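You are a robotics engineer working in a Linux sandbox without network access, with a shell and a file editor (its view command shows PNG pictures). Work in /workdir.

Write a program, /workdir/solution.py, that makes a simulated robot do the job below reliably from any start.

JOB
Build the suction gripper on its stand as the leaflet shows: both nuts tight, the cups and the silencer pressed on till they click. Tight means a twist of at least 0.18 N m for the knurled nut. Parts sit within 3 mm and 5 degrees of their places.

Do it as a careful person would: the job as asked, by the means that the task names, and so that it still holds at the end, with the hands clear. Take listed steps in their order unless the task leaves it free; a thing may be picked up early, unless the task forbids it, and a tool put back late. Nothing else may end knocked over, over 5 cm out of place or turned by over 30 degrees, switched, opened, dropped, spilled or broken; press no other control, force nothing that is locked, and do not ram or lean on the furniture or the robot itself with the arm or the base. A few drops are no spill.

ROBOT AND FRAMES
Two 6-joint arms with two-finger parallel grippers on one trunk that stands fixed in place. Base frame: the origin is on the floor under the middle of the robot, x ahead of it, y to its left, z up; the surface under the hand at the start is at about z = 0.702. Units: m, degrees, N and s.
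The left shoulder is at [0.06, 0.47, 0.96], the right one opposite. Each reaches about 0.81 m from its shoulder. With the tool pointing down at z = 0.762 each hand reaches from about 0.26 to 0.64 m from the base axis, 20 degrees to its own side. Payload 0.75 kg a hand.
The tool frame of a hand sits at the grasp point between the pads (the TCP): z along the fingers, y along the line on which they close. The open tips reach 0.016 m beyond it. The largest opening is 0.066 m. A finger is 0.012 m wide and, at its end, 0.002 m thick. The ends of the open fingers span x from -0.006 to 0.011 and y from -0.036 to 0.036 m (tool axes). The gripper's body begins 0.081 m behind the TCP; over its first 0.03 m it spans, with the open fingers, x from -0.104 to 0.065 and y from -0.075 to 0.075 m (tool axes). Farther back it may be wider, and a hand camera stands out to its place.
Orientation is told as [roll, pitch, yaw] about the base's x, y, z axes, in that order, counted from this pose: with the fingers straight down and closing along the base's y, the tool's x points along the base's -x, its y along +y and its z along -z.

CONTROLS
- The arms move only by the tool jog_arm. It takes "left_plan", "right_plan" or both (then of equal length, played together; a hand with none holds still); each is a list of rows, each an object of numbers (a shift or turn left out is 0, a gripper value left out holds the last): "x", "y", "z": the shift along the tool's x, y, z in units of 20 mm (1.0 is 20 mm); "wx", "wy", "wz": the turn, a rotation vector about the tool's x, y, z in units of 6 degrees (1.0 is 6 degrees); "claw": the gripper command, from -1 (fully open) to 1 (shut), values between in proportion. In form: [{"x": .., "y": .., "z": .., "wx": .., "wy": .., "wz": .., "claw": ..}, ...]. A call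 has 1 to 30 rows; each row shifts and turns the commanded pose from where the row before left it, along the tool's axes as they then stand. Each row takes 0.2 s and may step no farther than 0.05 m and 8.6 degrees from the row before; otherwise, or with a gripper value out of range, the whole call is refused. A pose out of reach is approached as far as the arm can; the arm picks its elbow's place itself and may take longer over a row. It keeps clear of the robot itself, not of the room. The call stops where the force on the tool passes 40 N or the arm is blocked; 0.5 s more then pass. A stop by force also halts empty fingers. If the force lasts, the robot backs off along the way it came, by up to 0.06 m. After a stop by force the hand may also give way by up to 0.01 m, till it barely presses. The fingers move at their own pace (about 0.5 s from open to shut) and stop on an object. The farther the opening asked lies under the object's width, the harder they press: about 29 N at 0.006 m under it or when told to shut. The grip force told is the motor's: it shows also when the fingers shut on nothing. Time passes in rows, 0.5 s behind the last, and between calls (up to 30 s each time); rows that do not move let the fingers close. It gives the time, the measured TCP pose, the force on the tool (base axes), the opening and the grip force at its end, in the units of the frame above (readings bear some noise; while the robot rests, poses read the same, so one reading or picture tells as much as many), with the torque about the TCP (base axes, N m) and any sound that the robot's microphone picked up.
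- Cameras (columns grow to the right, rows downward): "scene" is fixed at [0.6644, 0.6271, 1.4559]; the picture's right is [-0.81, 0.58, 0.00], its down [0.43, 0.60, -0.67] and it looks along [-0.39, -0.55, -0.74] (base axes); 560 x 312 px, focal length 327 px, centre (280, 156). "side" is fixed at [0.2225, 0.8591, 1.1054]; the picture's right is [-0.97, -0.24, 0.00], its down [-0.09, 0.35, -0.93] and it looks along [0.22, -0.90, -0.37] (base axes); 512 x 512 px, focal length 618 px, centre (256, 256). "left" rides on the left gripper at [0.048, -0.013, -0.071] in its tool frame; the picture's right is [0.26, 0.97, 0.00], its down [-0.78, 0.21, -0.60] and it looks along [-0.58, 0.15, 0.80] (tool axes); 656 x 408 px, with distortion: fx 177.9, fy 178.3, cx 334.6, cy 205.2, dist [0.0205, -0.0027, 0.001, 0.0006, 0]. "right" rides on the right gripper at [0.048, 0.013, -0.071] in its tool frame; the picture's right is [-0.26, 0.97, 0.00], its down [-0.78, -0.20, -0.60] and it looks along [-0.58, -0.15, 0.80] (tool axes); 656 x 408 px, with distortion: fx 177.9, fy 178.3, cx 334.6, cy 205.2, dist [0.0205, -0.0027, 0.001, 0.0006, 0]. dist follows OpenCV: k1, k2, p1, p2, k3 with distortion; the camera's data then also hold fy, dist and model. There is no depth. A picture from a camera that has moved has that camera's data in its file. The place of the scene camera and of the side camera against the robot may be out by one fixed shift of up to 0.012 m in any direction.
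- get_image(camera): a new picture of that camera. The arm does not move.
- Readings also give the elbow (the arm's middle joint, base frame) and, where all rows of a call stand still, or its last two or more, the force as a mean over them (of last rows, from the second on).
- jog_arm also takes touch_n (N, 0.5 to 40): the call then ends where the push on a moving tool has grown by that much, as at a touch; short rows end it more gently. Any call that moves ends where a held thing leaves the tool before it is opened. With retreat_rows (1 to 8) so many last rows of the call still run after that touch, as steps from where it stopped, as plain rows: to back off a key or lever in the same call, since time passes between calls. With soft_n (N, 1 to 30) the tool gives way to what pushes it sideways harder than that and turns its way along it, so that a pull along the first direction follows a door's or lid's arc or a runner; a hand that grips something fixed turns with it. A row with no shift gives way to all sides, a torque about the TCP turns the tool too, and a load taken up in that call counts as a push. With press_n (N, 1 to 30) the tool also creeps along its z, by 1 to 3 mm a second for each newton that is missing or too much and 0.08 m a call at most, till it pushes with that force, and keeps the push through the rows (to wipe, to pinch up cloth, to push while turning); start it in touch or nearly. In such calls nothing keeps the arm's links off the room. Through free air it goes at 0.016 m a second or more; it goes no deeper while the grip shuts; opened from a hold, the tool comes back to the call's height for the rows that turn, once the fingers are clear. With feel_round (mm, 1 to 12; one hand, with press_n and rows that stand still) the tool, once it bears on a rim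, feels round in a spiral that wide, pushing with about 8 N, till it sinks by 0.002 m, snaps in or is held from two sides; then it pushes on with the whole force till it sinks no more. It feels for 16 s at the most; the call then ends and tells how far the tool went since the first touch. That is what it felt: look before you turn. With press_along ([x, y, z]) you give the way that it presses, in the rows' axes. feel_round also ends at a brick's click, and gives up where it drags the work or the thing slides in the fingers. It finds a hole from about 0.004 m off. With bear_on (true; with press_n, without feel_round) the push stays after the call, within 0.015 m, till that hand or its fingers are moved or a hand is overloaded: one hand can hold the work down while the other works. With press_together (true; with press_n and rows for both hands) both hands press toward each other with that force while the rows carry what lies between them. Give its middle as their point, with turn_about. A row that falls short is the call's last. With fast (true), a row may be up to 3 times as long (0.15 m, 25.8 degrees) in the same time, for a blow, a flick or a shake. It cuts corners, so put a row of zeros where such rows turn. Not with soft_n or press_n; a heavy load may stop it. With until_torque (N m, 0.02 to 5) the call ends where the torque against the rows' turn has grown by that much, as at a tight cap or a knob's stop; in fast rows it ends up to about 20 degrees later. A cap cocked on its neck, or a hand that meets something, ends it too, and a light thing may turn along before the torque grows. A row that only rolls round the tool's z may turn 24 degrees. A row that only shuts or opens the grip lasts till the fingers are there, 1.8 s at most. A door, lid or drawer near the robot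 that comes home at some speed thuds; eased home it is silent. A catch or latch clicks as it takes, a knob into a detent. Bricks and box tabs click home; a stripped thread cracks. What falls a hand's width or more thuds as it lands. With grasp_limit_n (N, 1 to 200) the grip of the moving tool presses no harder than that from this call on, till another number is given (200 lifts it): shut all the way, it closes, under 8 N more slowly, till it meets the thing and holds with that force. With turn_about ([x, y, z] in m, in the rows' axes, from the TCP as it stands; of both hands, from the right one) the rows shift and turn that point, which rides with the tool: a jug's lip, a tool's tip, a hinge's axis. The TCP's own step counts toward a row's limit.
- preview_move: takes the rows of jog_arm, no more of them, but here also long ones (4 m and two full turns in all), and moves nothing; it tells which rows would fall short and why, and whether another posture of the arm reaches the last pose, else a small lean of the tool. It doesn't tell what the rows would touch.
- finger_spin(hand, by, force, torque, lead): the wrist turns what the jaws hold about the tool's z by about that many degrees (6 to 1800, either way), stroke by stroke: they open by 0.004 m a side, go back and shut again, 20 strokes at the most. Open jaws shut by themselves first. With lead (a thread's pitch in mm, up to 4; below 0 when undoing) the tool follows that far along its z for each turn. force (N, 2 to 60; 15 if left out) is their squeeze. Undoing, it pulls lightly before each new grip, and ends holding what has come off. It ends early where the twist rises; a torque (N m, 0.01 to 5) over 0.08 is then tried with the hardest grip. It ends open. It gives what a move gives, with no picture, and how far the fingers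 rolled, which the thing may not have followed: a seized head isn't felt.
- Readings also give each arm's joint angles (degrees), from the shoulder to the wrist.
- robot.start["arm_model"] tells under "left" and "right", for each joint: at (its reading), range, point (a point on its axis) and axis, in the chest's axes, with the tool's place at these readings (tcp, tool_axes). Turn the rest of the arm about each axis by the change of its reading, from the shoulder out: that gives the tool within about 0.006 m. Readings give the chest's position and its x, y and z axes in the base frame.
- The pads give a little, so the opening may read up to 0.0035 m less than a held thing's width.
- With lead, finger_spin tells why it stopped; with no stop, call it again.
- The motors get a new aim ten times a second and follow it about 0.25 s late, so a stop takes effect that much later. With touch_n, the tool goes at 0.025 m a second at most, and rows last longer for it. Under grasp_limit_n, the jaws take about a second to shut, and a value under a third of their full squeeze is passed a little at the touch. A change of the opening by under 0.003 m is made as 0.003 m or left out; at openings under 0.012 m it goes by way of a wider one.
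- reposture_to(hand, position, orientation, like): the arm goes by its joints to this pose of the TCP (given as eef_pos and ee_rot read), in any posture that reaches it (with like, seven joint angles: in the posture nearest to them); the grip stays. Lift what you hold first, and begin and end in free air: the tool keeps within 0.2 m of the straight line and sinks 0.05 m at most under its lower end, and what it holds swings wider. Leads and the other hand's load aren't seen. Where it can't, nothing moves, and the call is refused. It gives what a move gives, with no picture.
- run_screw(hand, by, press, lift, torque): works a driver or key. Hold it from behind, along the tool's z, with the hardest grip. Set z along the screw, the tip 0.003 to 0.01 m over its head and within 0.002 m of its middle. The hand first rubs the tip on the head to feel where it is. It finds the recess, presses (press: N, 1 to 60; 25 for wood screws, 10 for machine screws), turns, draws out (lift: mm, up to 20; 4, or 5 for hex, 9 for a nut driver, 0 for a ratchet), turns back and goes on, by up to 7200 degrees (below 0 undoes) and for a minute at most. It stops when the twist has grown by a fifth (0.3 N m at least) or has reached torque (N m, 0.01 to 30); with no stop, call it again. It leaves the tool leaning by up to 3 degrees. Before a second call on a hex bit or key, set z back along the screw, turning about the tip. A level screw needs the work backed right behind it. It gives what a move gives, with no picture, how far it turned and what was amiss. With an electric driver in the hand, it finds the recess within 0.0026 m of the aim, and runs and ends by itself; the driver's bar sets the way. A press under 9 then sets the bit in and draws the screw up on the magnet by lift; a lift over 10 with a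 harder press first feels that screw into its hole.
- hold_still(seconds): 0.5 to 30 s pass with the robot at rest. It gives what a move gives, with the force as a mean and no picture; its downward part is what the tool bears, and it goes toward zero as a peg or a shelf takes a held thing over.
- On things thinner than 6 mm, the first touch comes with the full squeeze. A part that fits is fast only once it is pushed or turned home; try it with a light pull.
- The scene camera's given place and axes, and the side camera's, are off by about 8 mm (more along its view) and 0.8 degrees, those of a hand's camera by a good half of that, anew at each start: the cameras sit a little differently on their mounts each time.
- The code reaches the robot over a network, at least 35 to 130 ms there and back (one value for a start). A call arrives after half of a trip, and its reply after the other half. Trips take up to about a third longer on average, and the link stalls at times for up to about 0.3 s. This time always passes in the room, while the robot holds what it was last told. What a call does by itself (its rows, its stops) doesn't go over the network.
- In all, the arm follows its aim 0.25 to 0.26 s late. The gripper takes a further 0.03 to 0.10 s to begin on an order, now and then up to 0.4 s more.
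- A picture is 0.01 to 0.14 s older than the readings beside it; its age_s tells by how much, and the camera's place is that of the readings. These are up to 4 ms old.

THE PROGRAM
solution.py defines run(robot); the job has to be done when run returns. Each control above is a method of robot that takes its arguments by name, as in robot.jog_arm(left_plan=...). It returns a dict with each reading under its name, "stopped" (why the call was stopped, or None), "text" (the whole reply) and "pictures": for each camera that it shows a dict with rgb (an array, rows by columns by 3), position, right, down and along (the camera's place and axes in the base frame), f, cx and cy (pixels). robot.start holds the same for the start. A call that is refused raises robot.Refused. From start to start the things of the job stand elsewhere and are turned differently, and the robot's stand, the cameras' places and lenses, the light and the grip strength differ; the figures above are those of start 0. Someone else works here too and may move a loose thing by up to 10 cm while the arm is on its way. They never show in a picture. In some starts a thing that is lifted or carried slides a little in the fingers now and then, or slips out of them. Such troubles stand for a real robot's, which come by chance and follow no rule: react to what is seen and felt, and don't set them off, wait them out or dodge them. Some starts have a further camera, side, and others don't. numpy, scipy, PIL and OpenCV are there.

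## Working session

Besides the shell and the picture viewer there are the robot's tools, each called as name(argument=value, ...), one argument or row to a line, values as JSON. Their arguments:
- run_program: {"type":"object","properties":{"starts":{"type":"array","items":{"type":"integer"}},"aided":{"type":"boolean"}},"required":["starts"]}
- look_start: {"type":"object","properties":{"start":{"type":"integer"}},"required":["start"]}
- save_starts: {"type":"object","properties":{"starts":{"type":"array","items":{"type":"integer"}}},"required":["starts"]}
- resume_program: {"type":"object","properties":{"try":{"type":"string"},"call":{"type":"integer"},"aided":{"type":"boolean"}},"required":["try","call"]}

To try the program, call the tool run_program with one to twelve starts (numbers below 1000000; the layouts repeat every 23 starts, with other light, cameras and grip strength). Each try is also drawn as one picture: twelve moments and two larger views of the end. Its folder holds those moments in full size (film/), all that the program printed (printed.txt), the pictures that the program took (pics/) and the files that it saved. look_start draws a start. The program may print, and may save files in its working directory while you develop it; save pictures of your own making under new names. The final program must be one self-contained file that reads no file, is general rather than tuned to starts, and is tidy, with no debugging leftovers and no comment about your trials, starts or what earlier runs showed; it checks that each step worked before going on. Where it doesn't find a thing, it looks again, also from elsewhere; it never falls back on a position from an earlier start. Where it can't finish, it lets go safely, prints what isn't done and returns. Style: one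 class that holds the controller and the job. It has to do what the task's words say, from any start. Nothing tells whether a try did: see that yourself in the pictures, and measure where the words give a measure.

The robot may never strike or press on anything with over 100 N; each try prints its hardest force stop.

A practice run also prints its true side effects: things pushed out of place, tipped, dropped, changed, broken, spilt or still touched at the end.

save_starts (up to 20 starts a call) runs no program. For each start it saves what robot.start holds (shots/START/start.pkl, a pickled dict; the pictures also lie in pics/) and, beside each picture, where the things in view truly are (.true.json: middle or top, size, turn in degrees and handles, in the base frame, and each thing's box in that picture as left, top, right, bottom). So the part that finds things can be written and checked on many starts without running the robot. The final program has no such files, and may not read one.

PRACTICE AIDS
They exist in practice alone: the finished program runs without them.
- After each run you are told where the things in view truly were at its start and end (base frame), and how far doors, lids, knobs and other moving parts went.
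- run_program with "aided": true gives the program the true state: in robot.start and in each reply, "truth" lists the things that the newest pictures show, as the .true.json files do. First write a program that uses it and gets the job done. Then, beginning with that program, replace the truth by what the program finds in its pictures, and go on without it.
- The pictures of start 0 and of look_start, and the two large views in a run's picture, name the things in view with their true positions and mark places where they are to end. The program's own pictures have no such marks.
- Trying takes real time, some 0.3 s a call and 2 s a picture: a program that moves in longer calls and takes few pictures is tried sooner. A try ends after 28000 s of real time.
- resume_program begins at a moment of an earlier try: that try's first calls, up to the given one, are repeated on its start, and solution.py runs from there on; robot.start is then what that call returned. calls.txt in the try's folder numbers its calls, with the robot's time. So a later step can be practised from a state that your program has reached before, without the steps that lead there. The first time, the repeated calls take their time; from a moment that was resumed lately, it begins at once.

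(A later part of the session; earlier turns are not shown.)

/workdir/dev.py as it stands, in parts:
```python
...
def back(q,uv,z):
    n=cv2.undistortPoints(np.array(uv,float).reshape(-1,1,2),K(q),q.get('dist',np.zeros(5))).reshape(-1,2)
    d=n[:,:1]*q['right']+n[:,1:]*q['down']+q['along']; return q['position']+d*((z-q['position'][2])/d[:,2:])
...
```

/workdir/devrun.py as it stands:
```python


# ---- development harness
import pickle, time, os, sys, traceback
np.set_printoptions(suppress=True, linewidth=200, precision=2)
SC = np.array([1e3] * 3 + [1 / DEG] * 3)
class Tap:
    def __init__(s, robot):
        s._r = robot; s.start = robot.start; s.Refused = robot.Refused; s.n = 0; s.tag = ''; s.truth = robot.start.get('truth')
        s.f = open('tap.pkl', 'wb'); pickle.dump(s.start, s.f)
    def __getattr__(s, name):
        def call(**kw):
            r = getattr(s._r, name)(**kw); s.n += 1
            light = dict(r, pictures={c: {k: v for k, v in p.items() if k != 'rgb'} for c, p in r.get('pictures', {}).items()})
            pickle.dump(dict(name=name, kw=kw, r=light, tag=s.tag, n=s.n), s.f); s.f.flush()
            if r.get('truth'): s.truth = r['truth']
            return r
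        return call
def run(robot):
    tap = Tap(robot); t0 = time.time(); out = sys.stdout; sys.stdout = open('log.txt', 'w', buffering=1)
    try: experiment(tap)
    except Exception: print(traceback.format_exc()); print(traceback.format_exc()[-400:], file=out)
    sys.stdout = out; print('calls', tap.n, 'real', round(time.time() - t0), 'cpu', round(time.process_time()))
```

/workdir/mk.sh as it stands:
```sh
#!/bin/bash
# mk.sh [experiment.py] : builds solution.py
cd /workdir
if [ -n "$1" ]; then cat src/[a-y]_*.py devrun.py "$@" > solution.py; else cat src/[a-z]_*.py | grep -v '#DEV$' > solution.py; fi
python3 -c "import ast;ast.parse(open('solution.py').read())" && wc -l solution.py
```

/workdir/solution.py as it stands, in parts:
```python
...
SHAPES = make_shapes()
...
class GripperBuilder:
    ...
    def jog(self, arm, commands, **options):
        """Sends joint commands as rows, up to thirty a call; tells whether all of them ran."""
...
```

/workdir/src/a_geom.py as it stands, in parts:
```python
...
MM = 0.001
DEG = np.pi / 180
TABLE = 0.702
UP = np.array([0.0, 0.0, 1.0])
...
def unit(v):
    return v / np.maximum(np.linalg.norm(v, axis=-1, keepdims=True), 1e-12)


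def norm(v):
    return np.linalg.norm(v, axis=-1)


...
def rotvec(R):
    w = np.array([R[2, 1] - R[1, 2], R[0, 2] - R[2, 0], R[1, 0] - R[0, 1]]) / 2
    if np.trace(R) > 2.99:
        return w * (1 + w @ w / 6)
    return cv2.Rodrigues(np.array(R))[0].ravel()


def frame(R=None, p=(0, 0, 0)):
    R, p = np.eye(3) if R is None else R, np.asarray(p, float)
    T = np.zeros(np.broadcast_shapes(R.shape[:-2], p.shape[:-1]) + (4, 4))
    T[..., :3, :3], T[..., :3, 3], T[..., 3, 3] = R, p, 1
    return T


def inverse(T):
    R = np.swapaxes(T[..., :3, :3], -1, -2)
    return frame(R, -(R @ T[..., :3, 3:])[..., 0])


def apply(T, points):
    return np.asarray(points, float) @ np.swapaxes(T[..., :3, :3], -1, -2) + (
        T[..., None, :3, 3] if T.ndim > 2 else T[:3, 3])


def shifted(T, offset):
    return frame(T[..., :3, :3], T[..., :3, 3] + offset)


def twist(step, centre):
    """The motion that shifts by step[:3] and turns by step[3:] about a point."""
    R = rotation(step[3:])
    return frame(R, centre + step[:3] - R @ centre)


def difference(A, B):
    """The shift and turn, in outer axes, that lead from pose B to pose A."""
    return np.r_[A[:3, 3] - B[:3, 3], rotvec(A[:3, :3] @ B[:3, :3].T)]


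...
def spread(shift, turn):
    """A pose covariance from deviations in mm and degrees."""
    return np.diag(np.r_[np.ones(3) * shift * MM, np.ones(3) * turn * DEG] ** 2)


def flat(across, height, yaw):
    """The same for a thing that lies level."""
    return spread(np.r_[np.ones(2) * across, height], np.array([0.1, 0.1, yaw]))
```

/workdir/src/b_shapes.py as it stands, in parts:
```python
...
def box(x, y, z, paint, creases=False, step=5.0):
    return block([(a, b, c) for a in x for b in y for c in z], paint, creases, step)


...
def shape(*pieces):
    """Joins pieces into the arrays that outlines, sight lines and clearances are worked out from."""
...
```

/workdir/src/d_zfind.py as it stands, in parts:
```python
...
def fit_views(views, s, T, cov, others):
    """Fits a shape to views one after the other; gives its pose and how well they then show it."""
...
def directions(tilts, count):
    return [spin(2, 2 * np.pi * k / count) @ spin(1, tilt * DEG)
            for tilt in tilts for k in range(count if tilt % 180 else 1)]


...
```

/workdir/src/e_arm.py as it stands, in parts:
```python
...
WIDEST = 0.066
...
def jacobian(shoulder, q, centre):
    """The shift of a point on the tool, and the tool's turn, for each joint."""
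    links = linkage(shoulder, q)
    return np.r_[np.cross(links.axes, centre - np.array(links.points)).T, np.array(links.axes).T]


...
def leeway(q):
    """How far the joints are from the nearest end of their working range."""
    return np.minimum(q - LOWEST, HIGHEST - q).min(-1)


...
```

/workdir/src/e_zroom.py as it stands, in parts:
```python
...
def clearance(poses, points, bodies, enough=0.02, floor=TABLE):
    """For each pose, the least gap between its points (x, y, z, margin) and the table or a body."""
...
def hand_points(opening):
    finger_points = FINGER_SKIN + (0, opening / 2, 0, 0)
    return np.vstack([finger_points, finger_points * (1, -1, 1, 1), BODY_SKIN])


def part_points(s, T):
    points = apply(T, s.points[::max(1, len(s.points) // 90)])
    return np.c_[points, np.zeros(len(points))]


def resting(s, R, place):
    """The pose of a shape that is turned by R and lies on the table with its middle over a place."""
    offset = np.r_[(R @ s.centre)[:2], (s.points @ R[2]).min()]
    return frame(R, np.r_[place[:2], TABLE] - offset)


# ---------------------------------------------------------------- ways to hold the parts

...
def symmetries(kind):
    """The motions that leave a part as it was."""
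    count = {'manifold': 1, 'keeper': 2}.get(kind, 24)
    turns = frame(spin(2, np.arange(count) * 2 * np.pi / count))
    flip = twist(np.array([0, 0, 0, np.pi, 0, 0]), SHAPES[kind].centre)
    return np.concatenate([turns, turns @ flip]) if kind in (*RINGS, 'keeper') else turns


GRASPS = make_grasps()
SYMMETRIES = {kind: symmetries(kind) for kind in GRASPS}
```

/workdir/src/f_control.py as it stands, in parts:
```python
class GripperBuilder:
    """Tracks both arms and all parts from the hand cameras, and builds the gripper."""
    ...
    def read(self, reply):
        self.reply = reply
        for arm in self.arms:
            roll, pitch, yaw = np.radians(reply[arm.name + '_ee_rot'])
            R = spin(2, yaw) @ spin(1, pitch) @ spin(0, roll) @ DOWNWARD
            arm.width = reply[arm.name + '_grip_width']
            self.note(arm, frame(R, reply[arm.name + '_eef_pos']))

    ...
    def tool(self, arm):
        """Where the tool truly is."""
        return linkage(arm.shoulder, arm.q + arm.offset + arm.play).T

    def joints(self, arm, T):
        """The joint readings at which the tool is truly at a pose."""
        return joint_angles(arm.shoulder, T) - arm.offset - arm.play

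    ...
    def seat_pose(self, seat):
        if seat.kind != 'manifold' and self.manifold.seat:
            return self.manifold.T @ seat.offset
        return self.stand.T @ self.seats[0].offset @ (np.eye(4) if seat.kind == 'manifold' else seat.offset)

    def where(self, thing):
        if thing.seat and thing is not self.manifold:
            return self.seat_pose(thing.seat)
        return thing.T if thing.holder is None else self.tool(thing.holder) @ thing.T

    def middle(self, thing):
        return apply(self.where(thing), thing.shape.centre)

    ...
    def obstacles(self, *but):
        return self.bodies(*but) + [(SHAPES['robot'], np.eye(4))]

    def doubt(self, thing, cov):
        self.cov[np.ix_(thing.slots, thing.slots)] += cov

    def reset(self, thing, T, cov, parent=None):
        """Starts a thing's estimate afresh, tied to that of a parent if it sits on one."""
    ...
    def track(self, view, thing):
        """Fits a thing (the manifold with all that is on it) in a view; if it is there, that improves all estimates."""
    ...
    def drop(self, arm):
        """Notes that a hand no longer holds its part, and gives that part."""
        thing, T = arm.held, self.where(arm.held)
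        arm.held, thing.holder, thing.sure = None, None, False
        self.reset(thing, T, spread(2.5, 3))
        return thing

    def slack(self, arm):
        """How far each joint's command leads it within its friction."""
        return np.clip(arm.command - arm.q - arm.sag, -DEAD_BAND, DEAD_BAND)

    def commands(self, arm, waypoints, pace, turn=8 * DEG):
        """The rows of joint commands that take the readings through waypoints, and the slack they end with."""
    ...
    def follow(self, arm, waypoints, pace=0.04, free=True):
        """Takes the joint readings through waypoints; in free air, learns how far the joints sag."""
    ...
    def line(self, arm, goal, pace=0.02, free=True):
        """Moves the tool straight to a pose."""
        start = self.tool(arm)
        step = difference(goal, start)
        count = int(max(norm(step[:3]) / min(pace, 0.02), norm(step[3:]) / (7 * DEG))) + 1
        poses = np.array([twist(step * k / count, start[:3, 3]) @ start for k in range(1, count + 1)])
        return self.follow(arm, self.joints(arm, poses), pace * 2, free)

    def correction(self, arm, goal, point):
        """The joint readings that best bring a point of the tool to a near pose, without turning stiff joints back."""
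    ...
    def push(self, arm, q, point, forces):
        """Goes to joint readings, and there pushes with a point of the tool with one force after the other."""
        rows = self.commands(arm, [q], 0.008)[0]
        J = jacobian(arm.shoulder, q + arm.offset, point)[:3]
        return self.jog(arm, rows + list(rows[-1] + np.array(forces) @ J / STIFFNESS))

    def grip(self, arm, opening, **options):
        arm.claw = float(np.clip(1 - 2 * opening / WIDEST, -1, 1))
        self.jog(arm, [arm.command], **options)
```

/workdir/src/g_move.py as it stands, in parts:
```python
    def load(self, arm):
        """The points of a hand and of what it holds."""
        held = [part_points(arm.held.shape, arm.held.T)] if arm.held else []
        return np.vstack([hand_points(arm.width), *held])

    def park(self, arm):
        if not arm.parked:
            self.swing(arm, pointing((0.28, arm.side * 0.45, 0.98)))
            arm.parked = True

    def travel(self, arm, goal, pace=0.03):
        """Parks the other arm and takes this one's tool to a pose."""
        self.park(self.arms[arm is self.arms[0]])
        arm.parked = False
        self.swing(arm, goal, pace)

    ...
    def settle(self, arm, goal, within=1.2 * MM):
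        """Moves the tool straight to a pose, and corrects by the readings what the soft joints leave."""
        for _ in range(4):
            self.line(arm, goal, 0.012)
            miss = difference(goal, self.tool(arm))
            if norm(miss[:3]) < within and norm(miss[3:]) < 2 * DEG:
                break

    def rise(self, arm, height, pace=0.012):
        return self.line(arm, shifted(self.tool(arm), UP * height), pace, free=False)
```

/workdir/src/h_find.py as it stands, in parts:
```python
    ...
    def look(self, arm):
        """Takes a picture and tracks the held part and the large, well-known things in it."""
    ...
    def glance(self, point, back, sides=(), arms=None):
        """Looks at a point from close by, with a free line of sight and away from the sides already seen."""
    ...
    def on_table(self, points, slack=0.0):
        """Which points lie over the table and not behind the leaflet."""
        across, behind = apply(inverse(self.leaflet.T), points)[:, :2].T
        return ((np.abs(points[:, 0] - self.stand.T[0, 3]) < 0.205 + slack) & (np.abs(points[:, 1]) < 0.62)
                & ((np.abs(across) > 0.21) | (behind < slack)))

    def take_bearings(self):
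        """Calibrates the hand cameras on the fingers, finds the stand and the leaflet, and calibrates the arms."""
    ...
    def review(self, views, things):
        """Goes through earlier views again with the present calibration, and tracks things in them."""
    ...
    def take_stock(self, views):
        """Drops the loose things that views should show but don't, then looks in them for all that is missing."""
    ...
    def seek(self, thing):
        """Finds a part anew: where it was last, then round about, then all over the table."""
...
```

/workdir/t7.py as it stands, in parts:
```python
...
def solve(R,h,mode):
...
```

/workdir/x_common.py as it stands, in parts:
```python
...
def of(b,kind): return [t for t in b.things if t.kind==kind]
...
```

```bash
cd /workdir; cat > src/i_plan.py <<'E'

    # ------------------------------------------------------------ planning

    def grasp_costs(self, arm, kind, poses, grasps, bodies, lenient=False):
        """What it costs an arm to hold a part, for each of its poses, grasps and symmetries."""
        T = poses[:, None, None] @ SYMMETRIES[kind] @ np.array([grasp.T for grasp in grasps])[:, None]
        costs = np.full(T.shape[:3], np.inf)
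        at = np.array(np.nonzero((T[..., 2, 2] < -0.5) & (np.abs(T[..., 2, 1]) < 0.6)))
        tools = T[tuple(at)]
        behind = tools @ frame(None, (0, 0, -0.045))
        room = np.min([leeway(self.joints(arm, P)) for P in (tools, behind, shifted(tools, UP * 0.055))], axis=0)
        room += 1.2 * DEG * (lenient - 1)
        widths = np.array([grasp.width for grasp in grasps])[at[1]]
        for width in np.unique(widths):
            keep, gaps = np.flatnonzero((widths == width) & (room > 0)), 0.02
            for P, opening in ((tools, width + 8 * MM), (tools, width - 2 * MM), (behind, width + 8 * MM)):
                if len(keep):
                    gaps = np.minimum(gaps, clearance(P[keep], hand_points(opening), bodies, 0.012) + 1.5 * MM * lenient)
                    keep, gaps = keep[gaps > 0], gaps[gaps > 0]
            tilts = np.arccos(np.clip(-tools[keep, 2, 2], -1, 1))
            costs[tuple(at[:, keep])] = 4 * MM / (gaps + MM) + 4 * DEG / (room[keep] + DEG) + tilts ** 2
        return costs

    def seat_costs(self, arm, seat, grasps, bodies, lenient=False):
        """The same at a seat, for each grasp and symmetry; a nut needs room to be turned."""
        pose = self.seat_pose(seat)
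        costs = self.grasp_costs(arm, seat.kind, pose[None], grasps, bodies, lenient)[0]
        if seat.kind == 'nut':
            costs = np.max([np.roll(costs.reshape(-1, 2, 24), k, axis=2).reshape(-1, 48) for k in range(5)], axis=0)
            tools = pose @ SYMMETRIES['nut'] @ np.array([grasp.T for grasp in grasps])[:, None]
            rolls = self.joints(arm, tools)[..., 5].reshape(-1, 2, 24)
            costs[(np.abs(rolls - np.roll(rolls, 4, axis=2)) > 2).reshape(-1, 48)] = np.inf
        return costs + np.array([[np.inf if grasp.endwise else grasp.cost] for grasp in grasps])

    def stopovers(self, thing):
        """Free places and steady ways in which a part can be put down to be taken anew."""
        s, (x, y) = thing.shape, self.stand.T[:2, 3]
        bodies = self.obstacles(thing) + [(ROOM_OVER_STAND, self.stand.T)]
        spots = np.array([(x + ahead, side, TABLE + 0.008) for ahead in np.arange(-0.17, 0.12, 0.02)
                          for side in np.arange(-0.42, 0.43, 0.02)])
        if thing.kind in PLATES:
            poses = np.array([resting(s, R, spot) for spot in spots[np.abs(spots[:, 1]) < 0.25] for R in directions((0,), 1)])
            poses = (poses[:, None] @ np.array([twist(np.r_[0, 0, 0, UP * k * 15 * DEG], s.centre) for k in range(24)])).reshape(-1, 4, 4)
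            corners = apply(poses, s.blocks[0].corners)
            poses = poses[self.on_table(corners.reshape(-1, 3), 0.02).reshape(-1, 8).all(1)]
            gaps = clearance(poses, part_points(s, np.eye(4)), bodies[:-1], floor=0)
            return poses[gaps > min(0.012, max(0.004, gaps.max() - 0.004))]
        spots = spots[self.on_table(spots, -0.03)]
        gaps = clearance(frame(None, spots), np.zeros((1, 4)), bodies, 0.06, floor=0)
        merits = np.minimum(gaps, 0.205 - x + spots[:, 0]) - 0.08 * np.abs(spots[:, 1] - y / 2)
        chosen = []
        for k in np.argsort(-merits):
            if len(chosen) < 8 and gaps[k] > s.radius + 5 * MM and all(norm(spots[k] - spot) > 0.065 for spot in chosen):
                chosen.append(spots[k])
        turns = directions((90,), 12) + (directions((0,), 1) if thing.kind in (*CUPS, *RINGS) else [])
        return np.array([resting(s, R, spot) for spot in chosen for R in turns]).reshape(-1, 4, 4)

    def route(self, thing, seat, aside=False):
        """The cheapest way to get a part to a seat, by way of the table if need be (or, with aside, for sure).

        Gives the cost, and the first leg's arm, grasp, pose of taking and pose of leaving (None for the seat)."""
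        kind, grasps, bodies, held = thing.kind, GRASPS[thing.kind], self.obstacles(thing), thing.holder is not None
        noise = lambda costs: costs + self.rng.random(costs.shape) * min(thing.failures, 3)
        if held:
            arms, first = [thing.holder], [Record(**{**vars(thing.grasp), 'T': inverse(thing.T)})]
            takes = np.zeros((1, 1, 1))
        else:
            arms, first = self.arms, grasps
            takes = noise(np.array([self.grasp_costs(arm, kind, thing.T[None], first, bodies)[0] for arm in arms]))
            takes += np.array([[4.0 * grasp.endwise] for grasp in first])
        ends = noise(np.array([self.seat_costs(arm, seat, first, bodies, held) for arm in arms]))
        totals = takes.min(2) + ends.min(2) + (np.inf if aside else 0)
        a, g = np.unravel_index(totals.argmin(), totals.shape)
        best = Record(cost=totals[a, g], goal=None, turn=SYMMETRIES[kind][ends[a, g].argmin()])
        stops = self.stopovers(thing) if best.cost > (12 if held else 7) and np.isfinite(takes).any() else []
        if len(stops):
            unsteady = 2.0 * (np.abs(stops[:, 2, 2]) < 0.5) * (kind in RINGS)
            holds = np.array([self.grasp_costs(arm, kind, stops, grasps, bodies) for arm in self.arms])
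            legs = holds.min(3) + [4.0 * grasp.endwise for grasp in grasps]
            finals = np.array([self.seat_costs(arm, seat, grasps, bodies).min(1) for arm in self.arms])
            rest = 3 + unsteady + (legs + finals[:, None]).min((0, 2))
            rest = np.minimum(rest, 3 + unsteady + (legs + (legs + rest[:, None]).min(1)[:, None]).min((0, 2)))
            rest = np.minimum(rest, 60.0) if aside or held else rest
            holds = noise(self.grasp_costs(arms[0], kind, stops, first, bodies, True)[None] if held else holds)
            totals = takes.min(2)[:, None] + holds.min(3) + rest[:, None]
            if totals.min() < best.cost:
                a, p, g = np.unravel_index(totals.argmin(), totals.shape)
                best = Record(cost=totals.min(), goal=stops[p], turn=SYMMETRIES[kind][holds[a, p, g].argmin()])
        best.thing, best.arm, best.grasp, best.start = thing, arms[a], first[g], SYMMETRIES[kind][takes[a, g].argmin()]
        print('  route', kind, 'held' if held else self.middle(thing) * 1e3, '%.1f' % best.cost, best.arm.name, 'endwise' if best.grasp.endwise else 'beta %.0f h %.0f' % (np.arctan2(best.grasp.T[:2, 2] @ -best.grasp.T[:2, 0] if held else best.grasp.T[0, 2], -best.grasp.T[2, 2]) / DEG, apply(best.grasp.T, best.grasp.pinch)[2] * 1e3), 'seat' if best.goal is None else (best.goal[:3, 3] * 1e3, best.goal[:3, 2]))  #DEV
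        return best
E
cat > src/j_handle.py <<'E'

    # ------------------------------------------------------------ taking and putting down

    def opening(self, T, width, thing):
        """The widest of a few openings at which the fingers have room round a part."""
        openings = np.minimum(width + np.array([16, 12, 8]) * MM, WIDEST)
        gaps = np.array([clearance(T[None], hand_points(opening), self.obstacles(thing))[0] for opening in openings])
        return openings[np.argmax(gaps >= min(3 * MM, gaps.max() - 0.3 * MM))]

    def confirm(self, arm, thing):
        """Checks in a new picture that a loose part is where it is thought to be."""
        view = self.look(arm)
        self.doubt(thing, flat(1, 0.5, 1) if thing.kind in PLATES else spread(1, 2))
        return self.track(view, thing)

    def take(self, leg):
        """Grasps a part and lifts it."""
        arm, thing, grasp = leg.arm, leg.thing, leg.grasp
        thing.T = thing.T @ leg.start
        self.grip(arm, self.opening(thing.T @ grasp.T, grasp.width, thing))
        self.travel(arm, thing.T @ grasp.T @ frame(None, (0, 0, -0.045)))
        seen = self.confirm(arm, thing)
        if seen:
            self.line(arm, thing.T @ grasp.T @ frame(None, (0, 0, -0.022)))
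            seen = self.confirm(arm, thing) or self.confirm(arm, thing)
        if not seen:
            thing.sure = False
            raise RuntimeError('a part is not where it was')
        self.settle(arm, thing.T @ grasp.T)
        miss = inverse(self.tool(arm)) @ thing.T @ grasp.T
        self.grip(arm, 0)
        print('  shut', thing.kind, 'miss', difference(miss, np.eye(4)) * SC, 'w %.1f' % (arm.width * 1e3))  #DEV
        thing.sure = False
        if not grasp.width - 8 * MM < arm.width < grasp.width + 2 * MM:
            raise RuntimeError('a grasp missed')
        slip = np.r_[apply(miss, grasp.pinch) - grasp.pinch, rotvec(miss[:3, :3])] * (1, 0, 1, 0, 1, 0)
        arm.held, thing.holder, thing.grasp = thing, arm, grasp
        self.reset(thing, twist(slip, grasp.pinch) @ inverse(grasp.T), spread(np.array([1, 0.25, 1]), np.array([0.7, 3, 0.7])))
        self.rise(arm, 0.024, 0.006)
        self.rise(arm, 0.026)
        self.see_held(arm)

    def see_held(self, arm):
        if not any(self.look(arm).held for _ in range(2)):
            raise RuntimeError('the part in the hand is not seen as it should be')

    def let_go(self, arm):
        """Opens the fingers a little and draws them back."""
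        thing = self.drop(arm)
        self.grip(arm, self.opening(self.tool(arm), thing.grasp.width, thing))
        self.line(arm, self.tool(arm) @ frame(None, (0, 0, -0.045)), 0.012, free=False)
        return thing

    def put_down(self, arm, goal):
        thing = arm.held
        self.travel(arm, shifted(goal, UP * 0.04) @ inverse(thing.T), 0.02)
        self.see_held(arm)
        self.line(arm, shifted(goal, UP * 0.006) @ inverse(thing.T), 0.012)
        self.line(arm, shifted(goal, -UP * 0.0015) @ inverse(thing.T), 0.004, free=False)
        print('  put', thing.kind, difference(self.where(thing), goal) * SC)  #DEV
        self.let_go(arm)
        thing.sure = thing.kind in PLATES and self.confirm(arm, thing)

    def carry(self, thing, seat, aside=False):
        """Takes a part one leg nearer to a seat, or with aside out of the way; tells whether there was a way."""
        if not thing.sure and thing.holder is None:
            self.seek(thing)
        leg = self.route(thing, seat, aside)
        if np.isinf(leg.cost):
            return False
        if thing.holder is None:
            self.take(leg)
            leg = self.route(thing, seat, aside)
            if np.isinf(leg.cost):
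                raise RuntimeError('there is no place for the part as it is held')
        thing.T = thing.T @ inverse(leg.turn)
        if leg.goal is None:
            self.mount(leg.arm, seat)
        else:
            self.put_down(leg.arm, leg.goal)
        return True
E
cat > src/k_mount.py <<'E'

    # ------------------------------------------------------------ fitting

    def gap(self, arm, seat):
        """The shift and turn by which the held part is off its seat."""
        return difference(self.where(arm.held), self.seat_pose(seat))

    def over(self, arm, seat, height):
        """The tool pose that holds the part so high over its seat."""
        return shifted(self.seat_pose(seat), UP * height) @ inverse(arm.held.T)

    def steer(self, arm, seat, height):
        self.follow(arm, [self.correction(arm, self.over(arm, seat, height), self.where(arm.held)[:3, 3])], 0.008)

    def rub(self, arm, seat, reach, depth):
        """Lowers the held part onto its mate and, pressing lightly, sweeps it to and fro with the wrist."""
        tip = self.where(arm.held)[:3, 3]
        J = jacobian(arm.shoulder, arm.q + arm.offset, tip)
        q = self.correction(arm, self.over(arm, seat, seat.entry - depth), tip)
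        weights = 1 / np.array([0.3 * MM, 0.3 * MM, 1, 2 * DEG, 2 * DEG, 0.4 * DEG if seat.kind in PLATES else 5 * DEG])
        sweep = np.r_[np.zeros((3, 6)), np.linalg.pinv(J[:, 3:] * weights[:, None]) * weights]
        down = -np.linalg.solve(J, np.eye(6)[2])
        slow = unit(J[2] @ sweep[:, :2] + 1e-6)
        steps = [np.r_[slow * b + slow[::-1] * (1, -1) * 1.2 * reach * np.sin(k * np.pi / 2), 0, 0, 0, 0]
                 for k, b in enumerate(np.linspace(-reach, reach, 25))]
        steps = [sweep @ step + down * (J[2] @ sweep @ step) for step in steps]
        rows = self.commands(arm, [q + steps[0]], 0.004)[0]
        self.jog(arm, rows + [rows[-1] + step - steps[0] for step in steps])

    def enter(self, arm, seat):
        """Brings the held part over its seat and feels it in."""
        clear = seat.entry + (0.019 if seat.kind == 'keeper' else 0.008)
        self.travel(arm, self.over(arm, seat, clear + 0.015), 0.02)
        self.see_held(arm)
        for attempt in range(6):
            self.line(arm, self.over(arm, seat, clear), 0.008)
            self.see_held(arm)
            self.steer(arm, seat, clear - 0.004)
            self.see_held(arm)
            print('   hover', self.gap(arm, seat) * SC)  #DEV
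            self.rub(arm, seat, (2.2 + 0.4 * attempt) * MM, 3 * MM)
            landed = self.gap(arm, seat)
            self.rise(arm, -6 * MM, 0.004)
            pushed = self.gap(arm, seat)
            print('   RUB', seat.kind, attempt, 'landed', landed * SC - np.eye(6)[2] * seat.entry * 1e3, 'pushed', pushed * SC - np.eye(6)[2] * seat.entry * 1e3, self.reply[arm.name + '_wrist_force'], self.sounds())  #DEV
            if landed[2] - pushed[2] > 3 * MM or seat.kind in ('nut', *CUPS):
                return
            self.look(arm)  #DEV
            self.rise(arm, clear - pushed[2] + 2 * MM)
        raise RuntimeError('a part did not go in')

    def sounds(self):
        return [line for line in self.reply['text'].split('\n') if not line.startswith(('left_', 'right_', 'chest', 'time'))]

    def press(self, arm, forces):
        self.push(arm, arm.q, self.where(arm.held)[:3, 3], [-UP * force for force in forces])

    def mount(self, arm, seat):
        """Fits the held part on its seat, lets go and checks that it sits there."""
        self.enter(arm, seat)
        if seat.kind == 'nut':
            self.screw(arm, seat)
        else:
            for _ in range(3 * (seat.kind not in CUPS)):
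                height = self.gap(arm, seat)[2]
                self.rise(arm, -height - 3 * MM, 0.005)
                print('   home', self.gap(arm, seat) * SC, self.reply[arm.name + '_wrist_force'], self.sounds())  #DEV
                if self.gap(arm, seat)[2] < 2 * MM:
                    break
            for force in (8, 14, 20, 26) if seat.kind in (*CUPS, 'silencer') else ():
                self.press(arm, [force / 2, force, force])
                print('   press', force, self.gap(arm, seat) * SC, self.reply[arm.name + '_wrist_force'], self.sounds())  #DEV
                if 'click' in self.reply['text']:
                    break
            self.look(arm)  #DEV
            self.jog(arm, [arm.q + arm.sag + self.slack(arm)])
        self.inspect(arm, self.let_go(arm), seat)

    def inspect(self, arm, thing, seat):
        """Counts a part as built in if pictures show it at its seat."""
        views = [self.look(arm)]
        for _ in range(2):
            pose = self.seat_pose(seat)
            found = fit_views(views, thing.shape, pose, spread(np.array([0.5, 0.5, 2.5]), 1), self.bodies(thing))
            miss = difference(found.T, pose)
            print('  CHECK', seat.kind, 'q %.2f' % found.quality, miss * SC)  #DEV
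            if found.quality > 0.3 and norm(miss[:3]) < 2.5 * MM:
                thing.seat, seat.thing = seat, thing
                self.reset(thing, pose, flat(0.7, 0.5, 0.5), self.stand)
                return
            views += self.glance(apply(pose, thing.shape.centre), 0.07, [UP], [arm])
        raise RuntimeError('a part does not sit at its place')

    def screw(self, arm, seat):
        raise KeyboardInterrupt
E
cat > src/l_job.py <<'E'

    # ------------------------------------------------------------ the job

    def small_parts(self):
        return [thing for thing in self.of(*GRASPS) if thing.kind not in PLATES and not thing.lost]

    def set_aside(self, thing):
        seat = next(seat for seat in self.seats if seat.kind == thing.kind and seat.thing is None)
        return self.carry(thing, seat, aside=True)

    def in_the_way(self, seat):
        """The loose parts that lie on the stand before the manifold goes there, or on a plate that is to be lifted."""
        rooms = [(ROOM_OVER_STAND, self.stand.T)] if seat.kind == 'manifold' else []
        rooms += [(room_over(plate.shape), plate.T) for plate in self.of(seat.kind) if plate.kind in PLATES and not plate.lost]
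        blockers = [thing for thing in self.small_parts() if rooms and
                    clearance(thing.T[None], part_points(thing.shape, np.eye(4)), rooms, floor=0)[0] < 0]
        return sorted(blockers, key=lambda thing: -self.middle(thing)[2])

    def advance(self, seat):
        """Does the next thing that brings a part to a seat."""
        for arm in self.arms:
            if arm.held:
                return self.carry(arm.held, seat) if arm.held.kind == seat.kind else self.set_aside(arm.held)
        if any(self.set_aside(thing) for thing in self.in_the_way(seat)):
            return
        parts = sorted(self.of(seat.kind), key=lambda thing: thing.lost)
        if parts[0].lost:
            return self.seek(parts[0])
        parts = [thing for thing in parts if not thing.lost]
        if len(parts) > 1:
            parts.sort(key=lambda thing: self.route(thing, seat).cost + thing.failures)
        for self.current in parts:
            if self.carry(self.current, seat):
                return
        for thing in parts:
            neighbours = sorted(self.small_parts(), key=lambda other: norm(self.middle(other) - self.middle(thing)))
            if any(self.set_aside(other) for other in neighbours[:4] if other is not thing):
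                return
        raise RuntimeError('no grasp was found')

    def back_off(self):
        """After a setback: frees the fingers unless they carry a part, and lifts the hand."""
        for arm in self.arms:
            if not arm.parked:
                if arm.held is None:
                    self.grip(arm, min(arm.width + 0.01, WIDEST))
                    self.line(arm, self.tool(arm) @ frame(None, (0, 0, -0.02)), 0.012, free=False)
                self.rise(arm, float(np.clip(TABLE + 0.14 - self.tool(arm)[2, 3], 0.01, 0.05)))

    def fill(self, seat):
        setbacks = 0
        while seat.thing is None:
            try:
                self.current = None
                self.advance(seat)
                setbacks += 0.2
            except RuntimeError as trouble:
                print('  SETBACK', trouble, self.sounds())  #DEV
                setbacks += 1
                if self.current:
                    self.current.failures += 1
                if setbacks > 9:
                    raise
                self.back_off()

    def survey(self):
        views = self.take_bearings() + self.sweep()
        self.review(views, [])
        self.take_stock([view for view in views if view.T[2, 3] < TABLE + 0.33])
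        self.floor = TABLE + 0.025
E
python3 - <<'E'
s=open('/workdir/src/e_zroom.py').read()
s=s.replace('''# ---------------------------------------------------------------- ways to hold''','''def room_over(s):
    """The room that a plate passes through as it is lifted."""
    low, high = s.blocks[0].corners.min(0) / MM, s.blocks[0].corners.max(0) / MM
    return shape(box((low[0], high[0]), (low[1], high[1]), (high[2] - 2, high[2] + 60), 'none', step=99))


ROOM_OVER_STAND = shape(box((-125, 165), (-58, 58), (0, 90), 'none', step=99))


# ---------------------------------------------------------------- ways to hold''')
open('/workdir/src/e_zroom.py','w').write(s)
s=open('/workdir/devrun.py').read()
s+='''
def save(b, name):
    keep = b.robot; b.robot = None
    for t in b.things: t.shape = None
    reply = b.reply; b.reply = {k: v for k, v in reply.items() if k != 'pictures'}
    pickle.dump(vars(b), open(name, 'wb')); b.robot = keep
    for t in b.things: t.shape = SHAPES[t.kind]
def restore(robot, name):
    b = GripperBuilder.__new__(GripperBuilder); vars(b).update(pickle.load(open(name, 'rb'))); b.robot = robot
    for t in b.things: t.shape = SHAPES[t.kind]
    return b
def stamp(b, text): print('== %s  call %d  t %.0f  cpu %.0f' % (text, b.robot.n, b.reply['time_s'], time.process_time()))
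_snap = GripperBuilder.snap
def snap(b, arm, picture=None):
    v = _snap(b, arm, picture); v.n = b.robot.n; print('     #%d %s' % (v.n, arm.name), b.tool(arm)[:3, 3] * 1e3); return v
GripperBuilder.snap = snap
def steps(b, first=0, last=99):
    for k, seat in list(enumerate(b.seats))[first:last]:
        stamp(b, 'seat %d %s' % (k, seat.kind)); save(b, 'ck%d_%d.pkl' % (k, b.robot.n)); b.fill(seat)
    stamp(b, 'end'); save(b, 'ckend_%d.pkl' % b.robot.n)
'''
open('/workdir/devrun.py','w').write(s)
E
cat > e11.py <<'E'
def experiment(robot):
    b=GripperBuilder(robot); b.survey(); steps(b,0,0)
    for arm in b.arms: b.park(arm)
E
./mk.sh e11.py
```

```text
1689 solution.py
```

run_program(
  starts=[9,10,7],
)

```text
start 9: the program ran to its end; ended at 204 s after 91 calls; force stops 0; side effects: none; picture: runs/014_start9/film.png
truly, at the start (base frame, m): gripper manifold middle [0.282, 0.158, 0.729], turned 96.0 degrees; keeper plate middle [0.386, -0.174, 0.72], turned 0.0 degrees; suction stem middle [0.267, 0.397, 0.745], turned -90.0 degrees; suction stem middle [0.266, 0.349, 0.745], turned -90.0 degrees; suction stem middle [0.317, 0.397, 0.745], turned -90.0 degrees; suction stem middle [0.316, 0.349, 0.745], turned -90.0 degrees; suction stem middle [0.367, 0.397, 0.745], turned -90.0 degrees; suction stem middle [0.366, 0.349, 0.745], turned -90.0 degrees; spacer middle [0.417, 0.397, 0.733], turned -90.0 degrees; spacer middle [0.416, 0.349, 0.733], turned -90.0 degrees; green suction cup middle [0.253, -0.255, 0.713], turned -89.0 degrees; green suction cup middle [0.335, -0.038, 0.713], turned 165.0 degrees; red suction cup middle [0.453, -0.108, 0.718], turned 16.0 degrees; red suction cup middle [0.364, -0.327, 0.734],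 turned -89.0 degrees; orange suction cup middle [0.391, -0.215, 0.712], turned -105.0 degrees; orange suction cup middle [0.414, -0.326, 0.734], turned -89.0 degrees
truly, at the end (base frame, m): gripper manifold middle [0.282, 0.158, 0.729], turned 96.0 degrees; keeper plate middle [0.386, -0.174, 0.72], turned 0.0 degrees; suction stem middle [0.267, 0.397, 0.745], turned -90.0 degrees; suction stem middle [0.266, 0.349, 0.745], turned -90.0 degrees; suction stem middle [0.317, 0.397, 0.745], turned -90.0 degrees; suction stem middle [0.316, 0.349, 0.745], turned -90.0 degrees; suction stem middle [0.367, 0.397, 0.745], turned -90.0 degrees; suction stem middle [0.366, 0.349, 0.745], turned -90.0 degrees; spacer middle [0.417, 0.397, 0.733], turned -90.0 degrees; spacer middle [0.416, 0.349, 0.733], turned -90.0 degrees; green suction cup middle [0.253, -0.255, 0.713], turned -89.0 degrees; green suction cup middle [0.335, -0.038, 0.713], turned 165.0 degrees; red suction cup middle [0.453, -0.108, 0.718], turned 16.0 degrees; red suction cup middle [0.364, -0.327, 0.734], turned -89.0 degrees; orange suction cup middle [0.391, -0.215, 0.712], turned -105.0 degrees; orange suction cup middle [0.414, -0.326, 0.734], turned -89.0 degrees
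calls 91 real 282 cpu 68

start 10: the program ran to its end; ended at 213 s after 92 calls; force stops 0; side effects: none; picture: runs/014_start10/film.png
truly, at the start (base frame, m): gripper manifold middle [0.401, 0.123, 0.729], turned 19.0 degrees; keeper plate middle [0.462, -0.333, 0.72], turned -3.0 degrees; suction stem middle [0.327, 0.295, 0.745], turned -86.0 degrees; suction stem middle [0.331, 0.247, 0.745], turned -86.0 degrees; suction stem middle [0.377, 0.299, 0.745], turned -86.0 degrees; suction stem middle [0.381, 0.251, 0.745], turned -86.0 degrees; suction stem middle [0.427, 0.303, 0.745], turned -86.0 degrees; suction stem middle [0.431, 0.255, 0.745], turned -86.0 degrees; spacer middle [0.477, 0.307, 0.733], turned -86.0 degrees; spacer middle [0.48, 0.259, 0.733], turned -86.0 degrees; green suction cup middle [0.252, -0.274, 0.713], turned 163.0 degrees; green suction cup middle [0.304, -0.454, 0.72], turned -180.0 degrees; red suction cup middle [0.469, -0.148, 0.728], turned -92.0 degrees; red suction cup middle [0.268, -0.358, 0.718], turned 33.0 degrees; orange suction cup middle [0.266, -0.189, 0.712], turned 165.0 degrees; orange suction cup middle [0.427, -0.164, 0.722], turned -19.0 degrees
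truly, at the end (base frame, m): gripper manifold middle [0.401, 0.123, 0.729], turned 19.0 degrees; keeper plate middle [0.462, -0.333, 0.72], turned -3.0 degrees; suction stem middle [0.327, 0.295, 0.745], turned -86.0 degrees; suction stem middle [0.331, 0.247, 0.745], turned -86.0 degrees; suction stem middle [0.377, 0.299, 0.745], turned -86.0 degrees; suction stem middle [0.381, 0.251, 0.745], turned -86.0 degrees; suction stem middle [0.427, 0.303, 0.745], turned -86.0 degrees; suction stem middle [0.431, 0.255, 0.745], turned -86.0 degrees; spacer middle [0.477, 0.307, 0.733], turned -86.0 degrees; spacer middle [0.48, 0.259, 0.733], turned -86.0 degrees; green suction cup middle [0.252, -0.274, 0.713], turned 163.0 degrees; green suction cup middle [0.304, -0.454, 0.72], turned -180.0 degrees; red suction cup middle [0.469, -0.148, 0.728], turned -92.0 degrees; red suction cup middle [0.268, -0.358, 0.718], turned 33.0 degrees; orange suction cup middle [0.266, -0.189, 0.712], turned 165.0 degrees; orange suction cup middle [0.427, -0.164, 0.722], turned -19.0 degrees
calls 92 real 297 cpu 62

start 7: the program ran to its end; ended at 228 s after 95 calls; force stops 0; side effects: none; picture: runs/014_start7/film.png
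truly, at the start (base frame, m): gripper manifold middle [0.496, 0.157, 0.729], turned 8.0 degrees; keeper plate middle [0.532, -0.285, 0.72], turned -3.0 degrees; suction stem middle [0.422, 0.31, 0.745], turned -89.0 degrees; suction stem middle [0.423, 0.262, 0.745], turned -89.0 degrees; suction stem middle [0.472, 0.311, 0.745], turned -89.0 degrees; suction stem middle [0.473, 0.263, 0.745], turned -89.0 degrees; suction stem middle [0.522, 0.312, 0.745], turned -89.0 degrees; suction stem middle [0.523, 0.264, 0.745], turned -89.0 degrees; spacer middle [0.572, 0.313, 0.733], turned -89.0 degrees; spacer middle [0.573, 0.265, 0.733], turned -89.0 degrees; green suction cup middle [0.418, -0.217, 0.713], turned -140.0 degrees; green suction cup middle [0.596, -0.409, 0.729], turned 102.0 degrees; red suction cup middle [0.363, -0.402, 0.718], turned 39.0 degrees; red suction cup middle [0.582, -0.199, 0.718], turned 158.0 degrees; orange suction cup middle [0.437, -0.185, 0.712], turned -98.0 degrees; orange suction cup middle [0.587, -0.078, 0.722], turned 142.0 degrees
truly, at the end (base frame, m): gripper manifold middle [0.496, 0.157, 0.729], turned 8.0 degrees; keeper plate middle [0.532, -0.285, 0.72], turned -3.0 degrees; suction stem middle [0.422, 0.31, 0.745], turned -89.0 degrees; suction stem middle [0.423, 0.262, 0.745], turned -89.0 degrees; suction stem middle [0.472, 0.311, 0.745], turned -89.0 degrees; suction stem middle [0.473, 0.263, 0.745], turned -89.0 degrees; suction stem middle [0.522, 0.312, 0.745], turned -89.0 degrees; suction stem middle [0.523, 0.264, 0.745], turned -89.0 degrees; spacer middle [0.572, 0.313, 0.733], turned -89.0 degrees; spacer middle [0.573, 0.265, 0.733], turned -89.0 degrees; green suction cup middle [0.418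, -0.217, 0.713], turned -140.0 degrees; green suction cup middle [0.596, -0.409, 0.729], turned 102.0 degrees; red suction cup middle [0.363, -0.402, 0.718], turned 39.0 degrees; red suction cup middle [0.582, -0.199, 0.718], turned 158.0 degrees; orange suction cup middle [0.437, -0.185, 0.712], turned -98.0 degrees; orange suction cup middle [0.587, -0.078, 0.722], turned 142.0 degrees
calls 95 real 323 cpu 82
```

```bash
cd /workdir; grep -v '^     #\|^      [a-z]* [0-9B]' runs/014_start10/log.txt | cut -c1-190 | head -70; for s in 9 7; do grep 'stand?\|^  stand\|SHORT\|closer\|found [nmkrbs][uaeoip][^e]\|Error' runs/014_start$s/log.txt | cut -c1-170; grep -c found runs/014_start$s/log.txt; done
```

```text
  stand? [(np.float64(0.92), 346, 271), (np.float64(0.59), 215, 87), (np.float64(0.44), 156, 5), (np.float64(0.43), 157, 30), (np.float64(0.91), 345, 266), (np.float64(0.61), 225, 109)]
  stand [458.7  -81.9  702.03] leaflet [-36.61 110.24   1.96] [393, 618, 373, 332, 311] [array([-0.03, -0.15,  0.12, -0.52, -1.28,  0.55]), array([-2.13, -0.53,  0.25,  5.04,  0.17, -2.26])]
    plate manifold q 0.99 m 857 [386.65 117.38 703.11]
  found manifold [406.14 122.66 729.55] 18.80094018542826
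    plate keeper q 0.96 m 802 [ 464.76 -335.01  717.7 ]
  found keeper [ 464.23 -335.27  721.67] 176.79312257572587
    plate rack q 0.08 m 36 [ 444.72 -101.72  700.29]
    plate board q 0.16 m 68 [ 444.73 -101.42  707.28]
    plate rack q 0.13 m 59 [443.64 -98.61 701.42]
    plate board q 0.12 m 53 [446.72 -95.28 704.97]
    plate rack q 0.20 m 117 [463.27 -70.34 708.07]
    plate board q 0.11 m 63 [462.6  -76.67 713.52]
    plate rack q 0.29 m 109 [412.41 109.05 704.31]
    plate board q 0.07 m 27 [408.01 117.22 709.64]
    plate rack q 0.15 m 47 [434.63 189.14 703.75]
    plate board q 0.30 m 69 [434.9  190.04 708.4 ]
    plate rack q 0.07 m 24 [395.28 132.08 701.58]
    plate board q -0.05 m -21 [399.23 128.26 708.27]
    plate rack q 0.73 m 385 [433.69 278.29 702.48]
    plate board q 0.73 m 392 [433.53 277.93 709.13]
  found board [433.52 277.91 720.13] 4.222085340213038
    plate rack q 0.08 m 36 [ 444.72 -101.72  700.29]
    plate rack q 0.13 m 59 [443.64 -98.61 701.42]
    plate rack q 0.20 m 117 [463.27 -70.34 708.07]
    plate rack q 0.29 m 109 [412.41 109.05 704.31]
    plate rack q 0.18 m 51 [433.72 189.39 702.38]
    plate rack q 0.07 m 24 [395.28 132.08 701.58]
    plate rack q 0.78 m 359 [433.57 278.32 702.72]
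  found rack [433.56 278.33 714.72] 4.3608775780306654
    red hint 0.90 [ 474. -148.  740.] 4 True q 0.78 m 242 [ 473.18 -149.7   728.6 ] tilt 1
  found red [ 473.18 -149.7   728.6 ] axis [-0.   -0.01  1.  ] q 0.78
    red hint 0.71 [ 274. -360.  729.] 4 False q 0.66 m 236 [ 269.62 -357.67  718.81] tilt 0
  found red [ 269.62 -357.67  718.81] axis [-0.   -0.01  1.  ] q 0.66
    orange hint 0.86 [ 430. -164.  719.] 4 False q 0.69 m 291 [ 431.42 -164.95  722.99] tilt 88
  found orange [ 431.42 -164.95  722.99] axis [-0.5  -0.87  0.04] q 0.69
    orange hint 0.69 [ 278. -184.  719.] 4 False q 0.71 m 322 [ 269.04 -188.64  711.5 ] tilt 87
  found orange [ 269.04 -188.64  711.5 ] axis [0.45 0.89 0.04] q 0.71
    stem hint 0.76 [382. 296. 740.] 4 True q 0.72 m 355 [381.43 298.37 744.86] tilt 0
  found stem [381.43 298.37 744.86] axis [ 0.01 -0.    1.  ] q 0.72
    stem hint 0.74 [386. 252. 740.] 4 False q 0.74 m 364 [385.7  250.43 745.43] tilt 0
  found stem [385.7  250.43 745.43] axis [-0. -0.  1.] q 0.74
    stem hint 0.68 [334. 296. 740.] 4 False q 0.73 m 345 [332.01 295.11 745.73] tilt 0
  found stem [332.01 295.11 745.73] axis [ 0. -0.  1.] q 0.73
    stem hint 0.64 [434. 300. 740.] 4 True q 0.73 m 306 [431.77 302.06 745.19] tilt 0
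  found stem [431.77 302.06 745.19] axis [ 0.01 -0.    1.  ] q 0.73
    stem hint 0.61 [338. 248. 752.] 4 False q 0.76 m 314 [336.27 246.99 745.41] tilt 0
  found stem [336.27 246.99 745.41] axis [ 0. -0.  1.] q 0.76
    stem hint 0.58 [438. 252. 740.] 4 False q 0.79 m 329 [436.01 253.74 745.12] tilt 0
  found stem [436.01 253.74 745.12] axis [-0.01 -0.    1.  ] q 0.79
    silencer hint 0.53 [650. 244. 710.] 4 False q 0.83 m 417 [632.48 244.46 711.47] tilt 93
  found silencer [632.48 244.46 711.47] axis [ 0.99  0.13 -0.05] q 0.83
    green hint 0.65 [ 298. -456.  719.] 3 False q 0.67 m 249 [ 305.52 -454.87  721.64] tilt 118
  found green [ 305.52 -454.87  721.64] axis [-0.89 -0.01 -0.46] q 0.67
    green hint 0.58 [ 266. -268.  719.] 4 False q 0.49 m 183 [ 254.2  -273.96  713.93] tilt 88
      closer q 0.69 m 272 [ 254.28 -273.83  714.06] tilt 86
  found green [ 254.28 -273.83  714.06] axis [0.42 0.9  0.06] q 0.69
    spacer hint 0.31 [ 402. -252.  710.] 4 False q 0.32 m 108 [ 405.17 -252.7   719.28] tilt 94
      closer q 0.37 m 127 [ 404.42 -252.83  719.19] tilt 94
  found spacer [ 404.42 -252.83  719.19] axis [ 0.02  1.   -0.07] q 0.37
    spacer hint 0.30 [482. 308. 740.] 4 False q 0.98 m 265 [481.77 305.91 733.21] tilt 1
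  found spacer [481.77 305.91 733.21] axis [ 0.   -0.01  1.  ] q 0.98
    nut hint 0.28 [566. -72. 766.] 4 False q -0.10 m -27 [566.17 -68.36 770.82] tilt 74
    nut hint 0.28 [558.  52. 782.] 4 False q -0.01 m -4 [554.61  58.78 775.8 ] tilt 8
    nut hint 0.28 [570.  44. 766.] 4 False q 0.13 m 21 [548.64  56.28 767.57] tilt 44
    nut hint 0.26 [550. -68. 782.] 4 True q -0.04 m -9 [544.27 -61.18 786.71] tilt 53
    nut hint 0.26 [570.  64. 782.] 4 False q -0.05 m -16 [577.39  64.95 782.6 ] tilt 56
    nut hint 0.26 [ 562. -196.  766.] 4 False q -0.07 m -30 [ 562.94 -206.16  757.23] tilt 47
    nut hint 0.25 [486. 252. 729.] 4 False q -0.01 m -3 [487.33 253.04 736.11] tilt 42
    nut hint 0.24 [566. -60. 782.] 4 True q -0.08 m -34 [554.77 -55.73 784.65] tilt 88
    nut hint 0.24 [554.  36. 766.] 4 False q -0.13 m -28 [545.79  57.2  754.35] tilt 44
  stand? [(np.float64(0.58), 252, -32), (np.float64(0.57), 250, -52), (np.float64(0.51), 170, -51), (np.float64(0.57), 238, -20), (np.float64(0.57), 183, -17), (np.float6
  stand? [(np.float64(0.57), 233, -37), (np.float64(0.57), 232, -25), (np.float64(0.59), 249, -30), (np.float64(0.46), 194, -132), (np.float64(0.45), 145, -38), (np.float
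  stand? [(np.float64(0.56), 227, -54), (np.float64(0.63), 187, 59), (np.float64(0.48), 202, -111), (np.float64(0.95), 280, 212), (np.float64(0.5), 173, -23), (np.float64
  stand [404.7   69.23 702.17] leaflet [ 33.93 112.76   3.4 ] [86, 235, 290, 63, 11] [array([ 0.62, -0.3 ,  0.  , -3.45, -0.74, -1.79]), array([ 0.54,  0.06,  0.09, -1.81
    SHORT path 0
  found manifold [286.43 155.54 729.45] 95.25201272772313
  found board [ 415.05 -305.01  711.96] 0.5539974069842188
  found rack [372.2  369.5  715.43] 179.53228486080096
  found red [ 455.31 -110.83  717.62] axis [ 0. -0.  1.] q 0.71
  found red [ 365.47 -329.42  733.26] axis [ 0. -0.  1.] q 0.72
    SHORT path 0
      closer q 0.48 m 225 [270.63 347.76 752.  ] tilt 1
  found silencer [544.18 465.42 712.35] axis [-0.67 -0.74  0.01] q 0.78
  found spacer [422.57 392.41 734.8 ] axis [-0.  0.  1.] q 0.95
  found spacer [421.79 345.59 734.45] axis [ 0. -0.  1.] q 1.01
  found nut [263.05 -82.56 706.76] axis [-0.12 -0.01  0.99] q 0.64
  found nut [ 281.16 -317.31  714.02] axis [-0.72  0.01  0.69] q 0.60
21
  stand? [(np.float64(0.92), 409, 291), (np.float64(0.46), 204, -17), (np.float64(0.6), 269, 88), (np.float64(0.94), 420, 312), (np.float64(0.44), 190, -44), (np.float64(
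  stand [557.53 -29.78 701.93] leaflet [  5.7  123.48   2.3 ] [19, 547, 610, 350, 391] [array([ 1.44, -0.55,  0.85, -3.16, -0.53,  0.85]), array([ 1.28, -0.13, -0.06, -2.
  found manifold [497.55 156.58 729.35] 8.057364075961273
  found board [ 560.2  -417.5   714.03] -161.2420238086878
  found rack [ 560.41 -417.32  707.28] 18.774847256071887
  found red [ 586.04 -198.62  718.71] axis [-0. -0.  1.] q 0.78
      closer q 0.89 m 270 [ 369.08 -402.6   718.72] tilt 1
  found red [ 369.08 -402.6   718.72] axis [-0.01  0.01  1.  ] q 0.89
  found silencer [638.23 381.73 709.95] axis [-0.02 -1.   -0.04] q 0.85
  found spacer [573.1  265.74 732.1 ] axis [0. 0. 1.] q 1.03
  found nut [ 457.64 -134.59  707.92] axis [0.04 0.01 1.  ] q 0.68
  found nut [ 373.76 -284.25  709.17] axis [-0.01  0.05  1.  ] q 0.71
20
```

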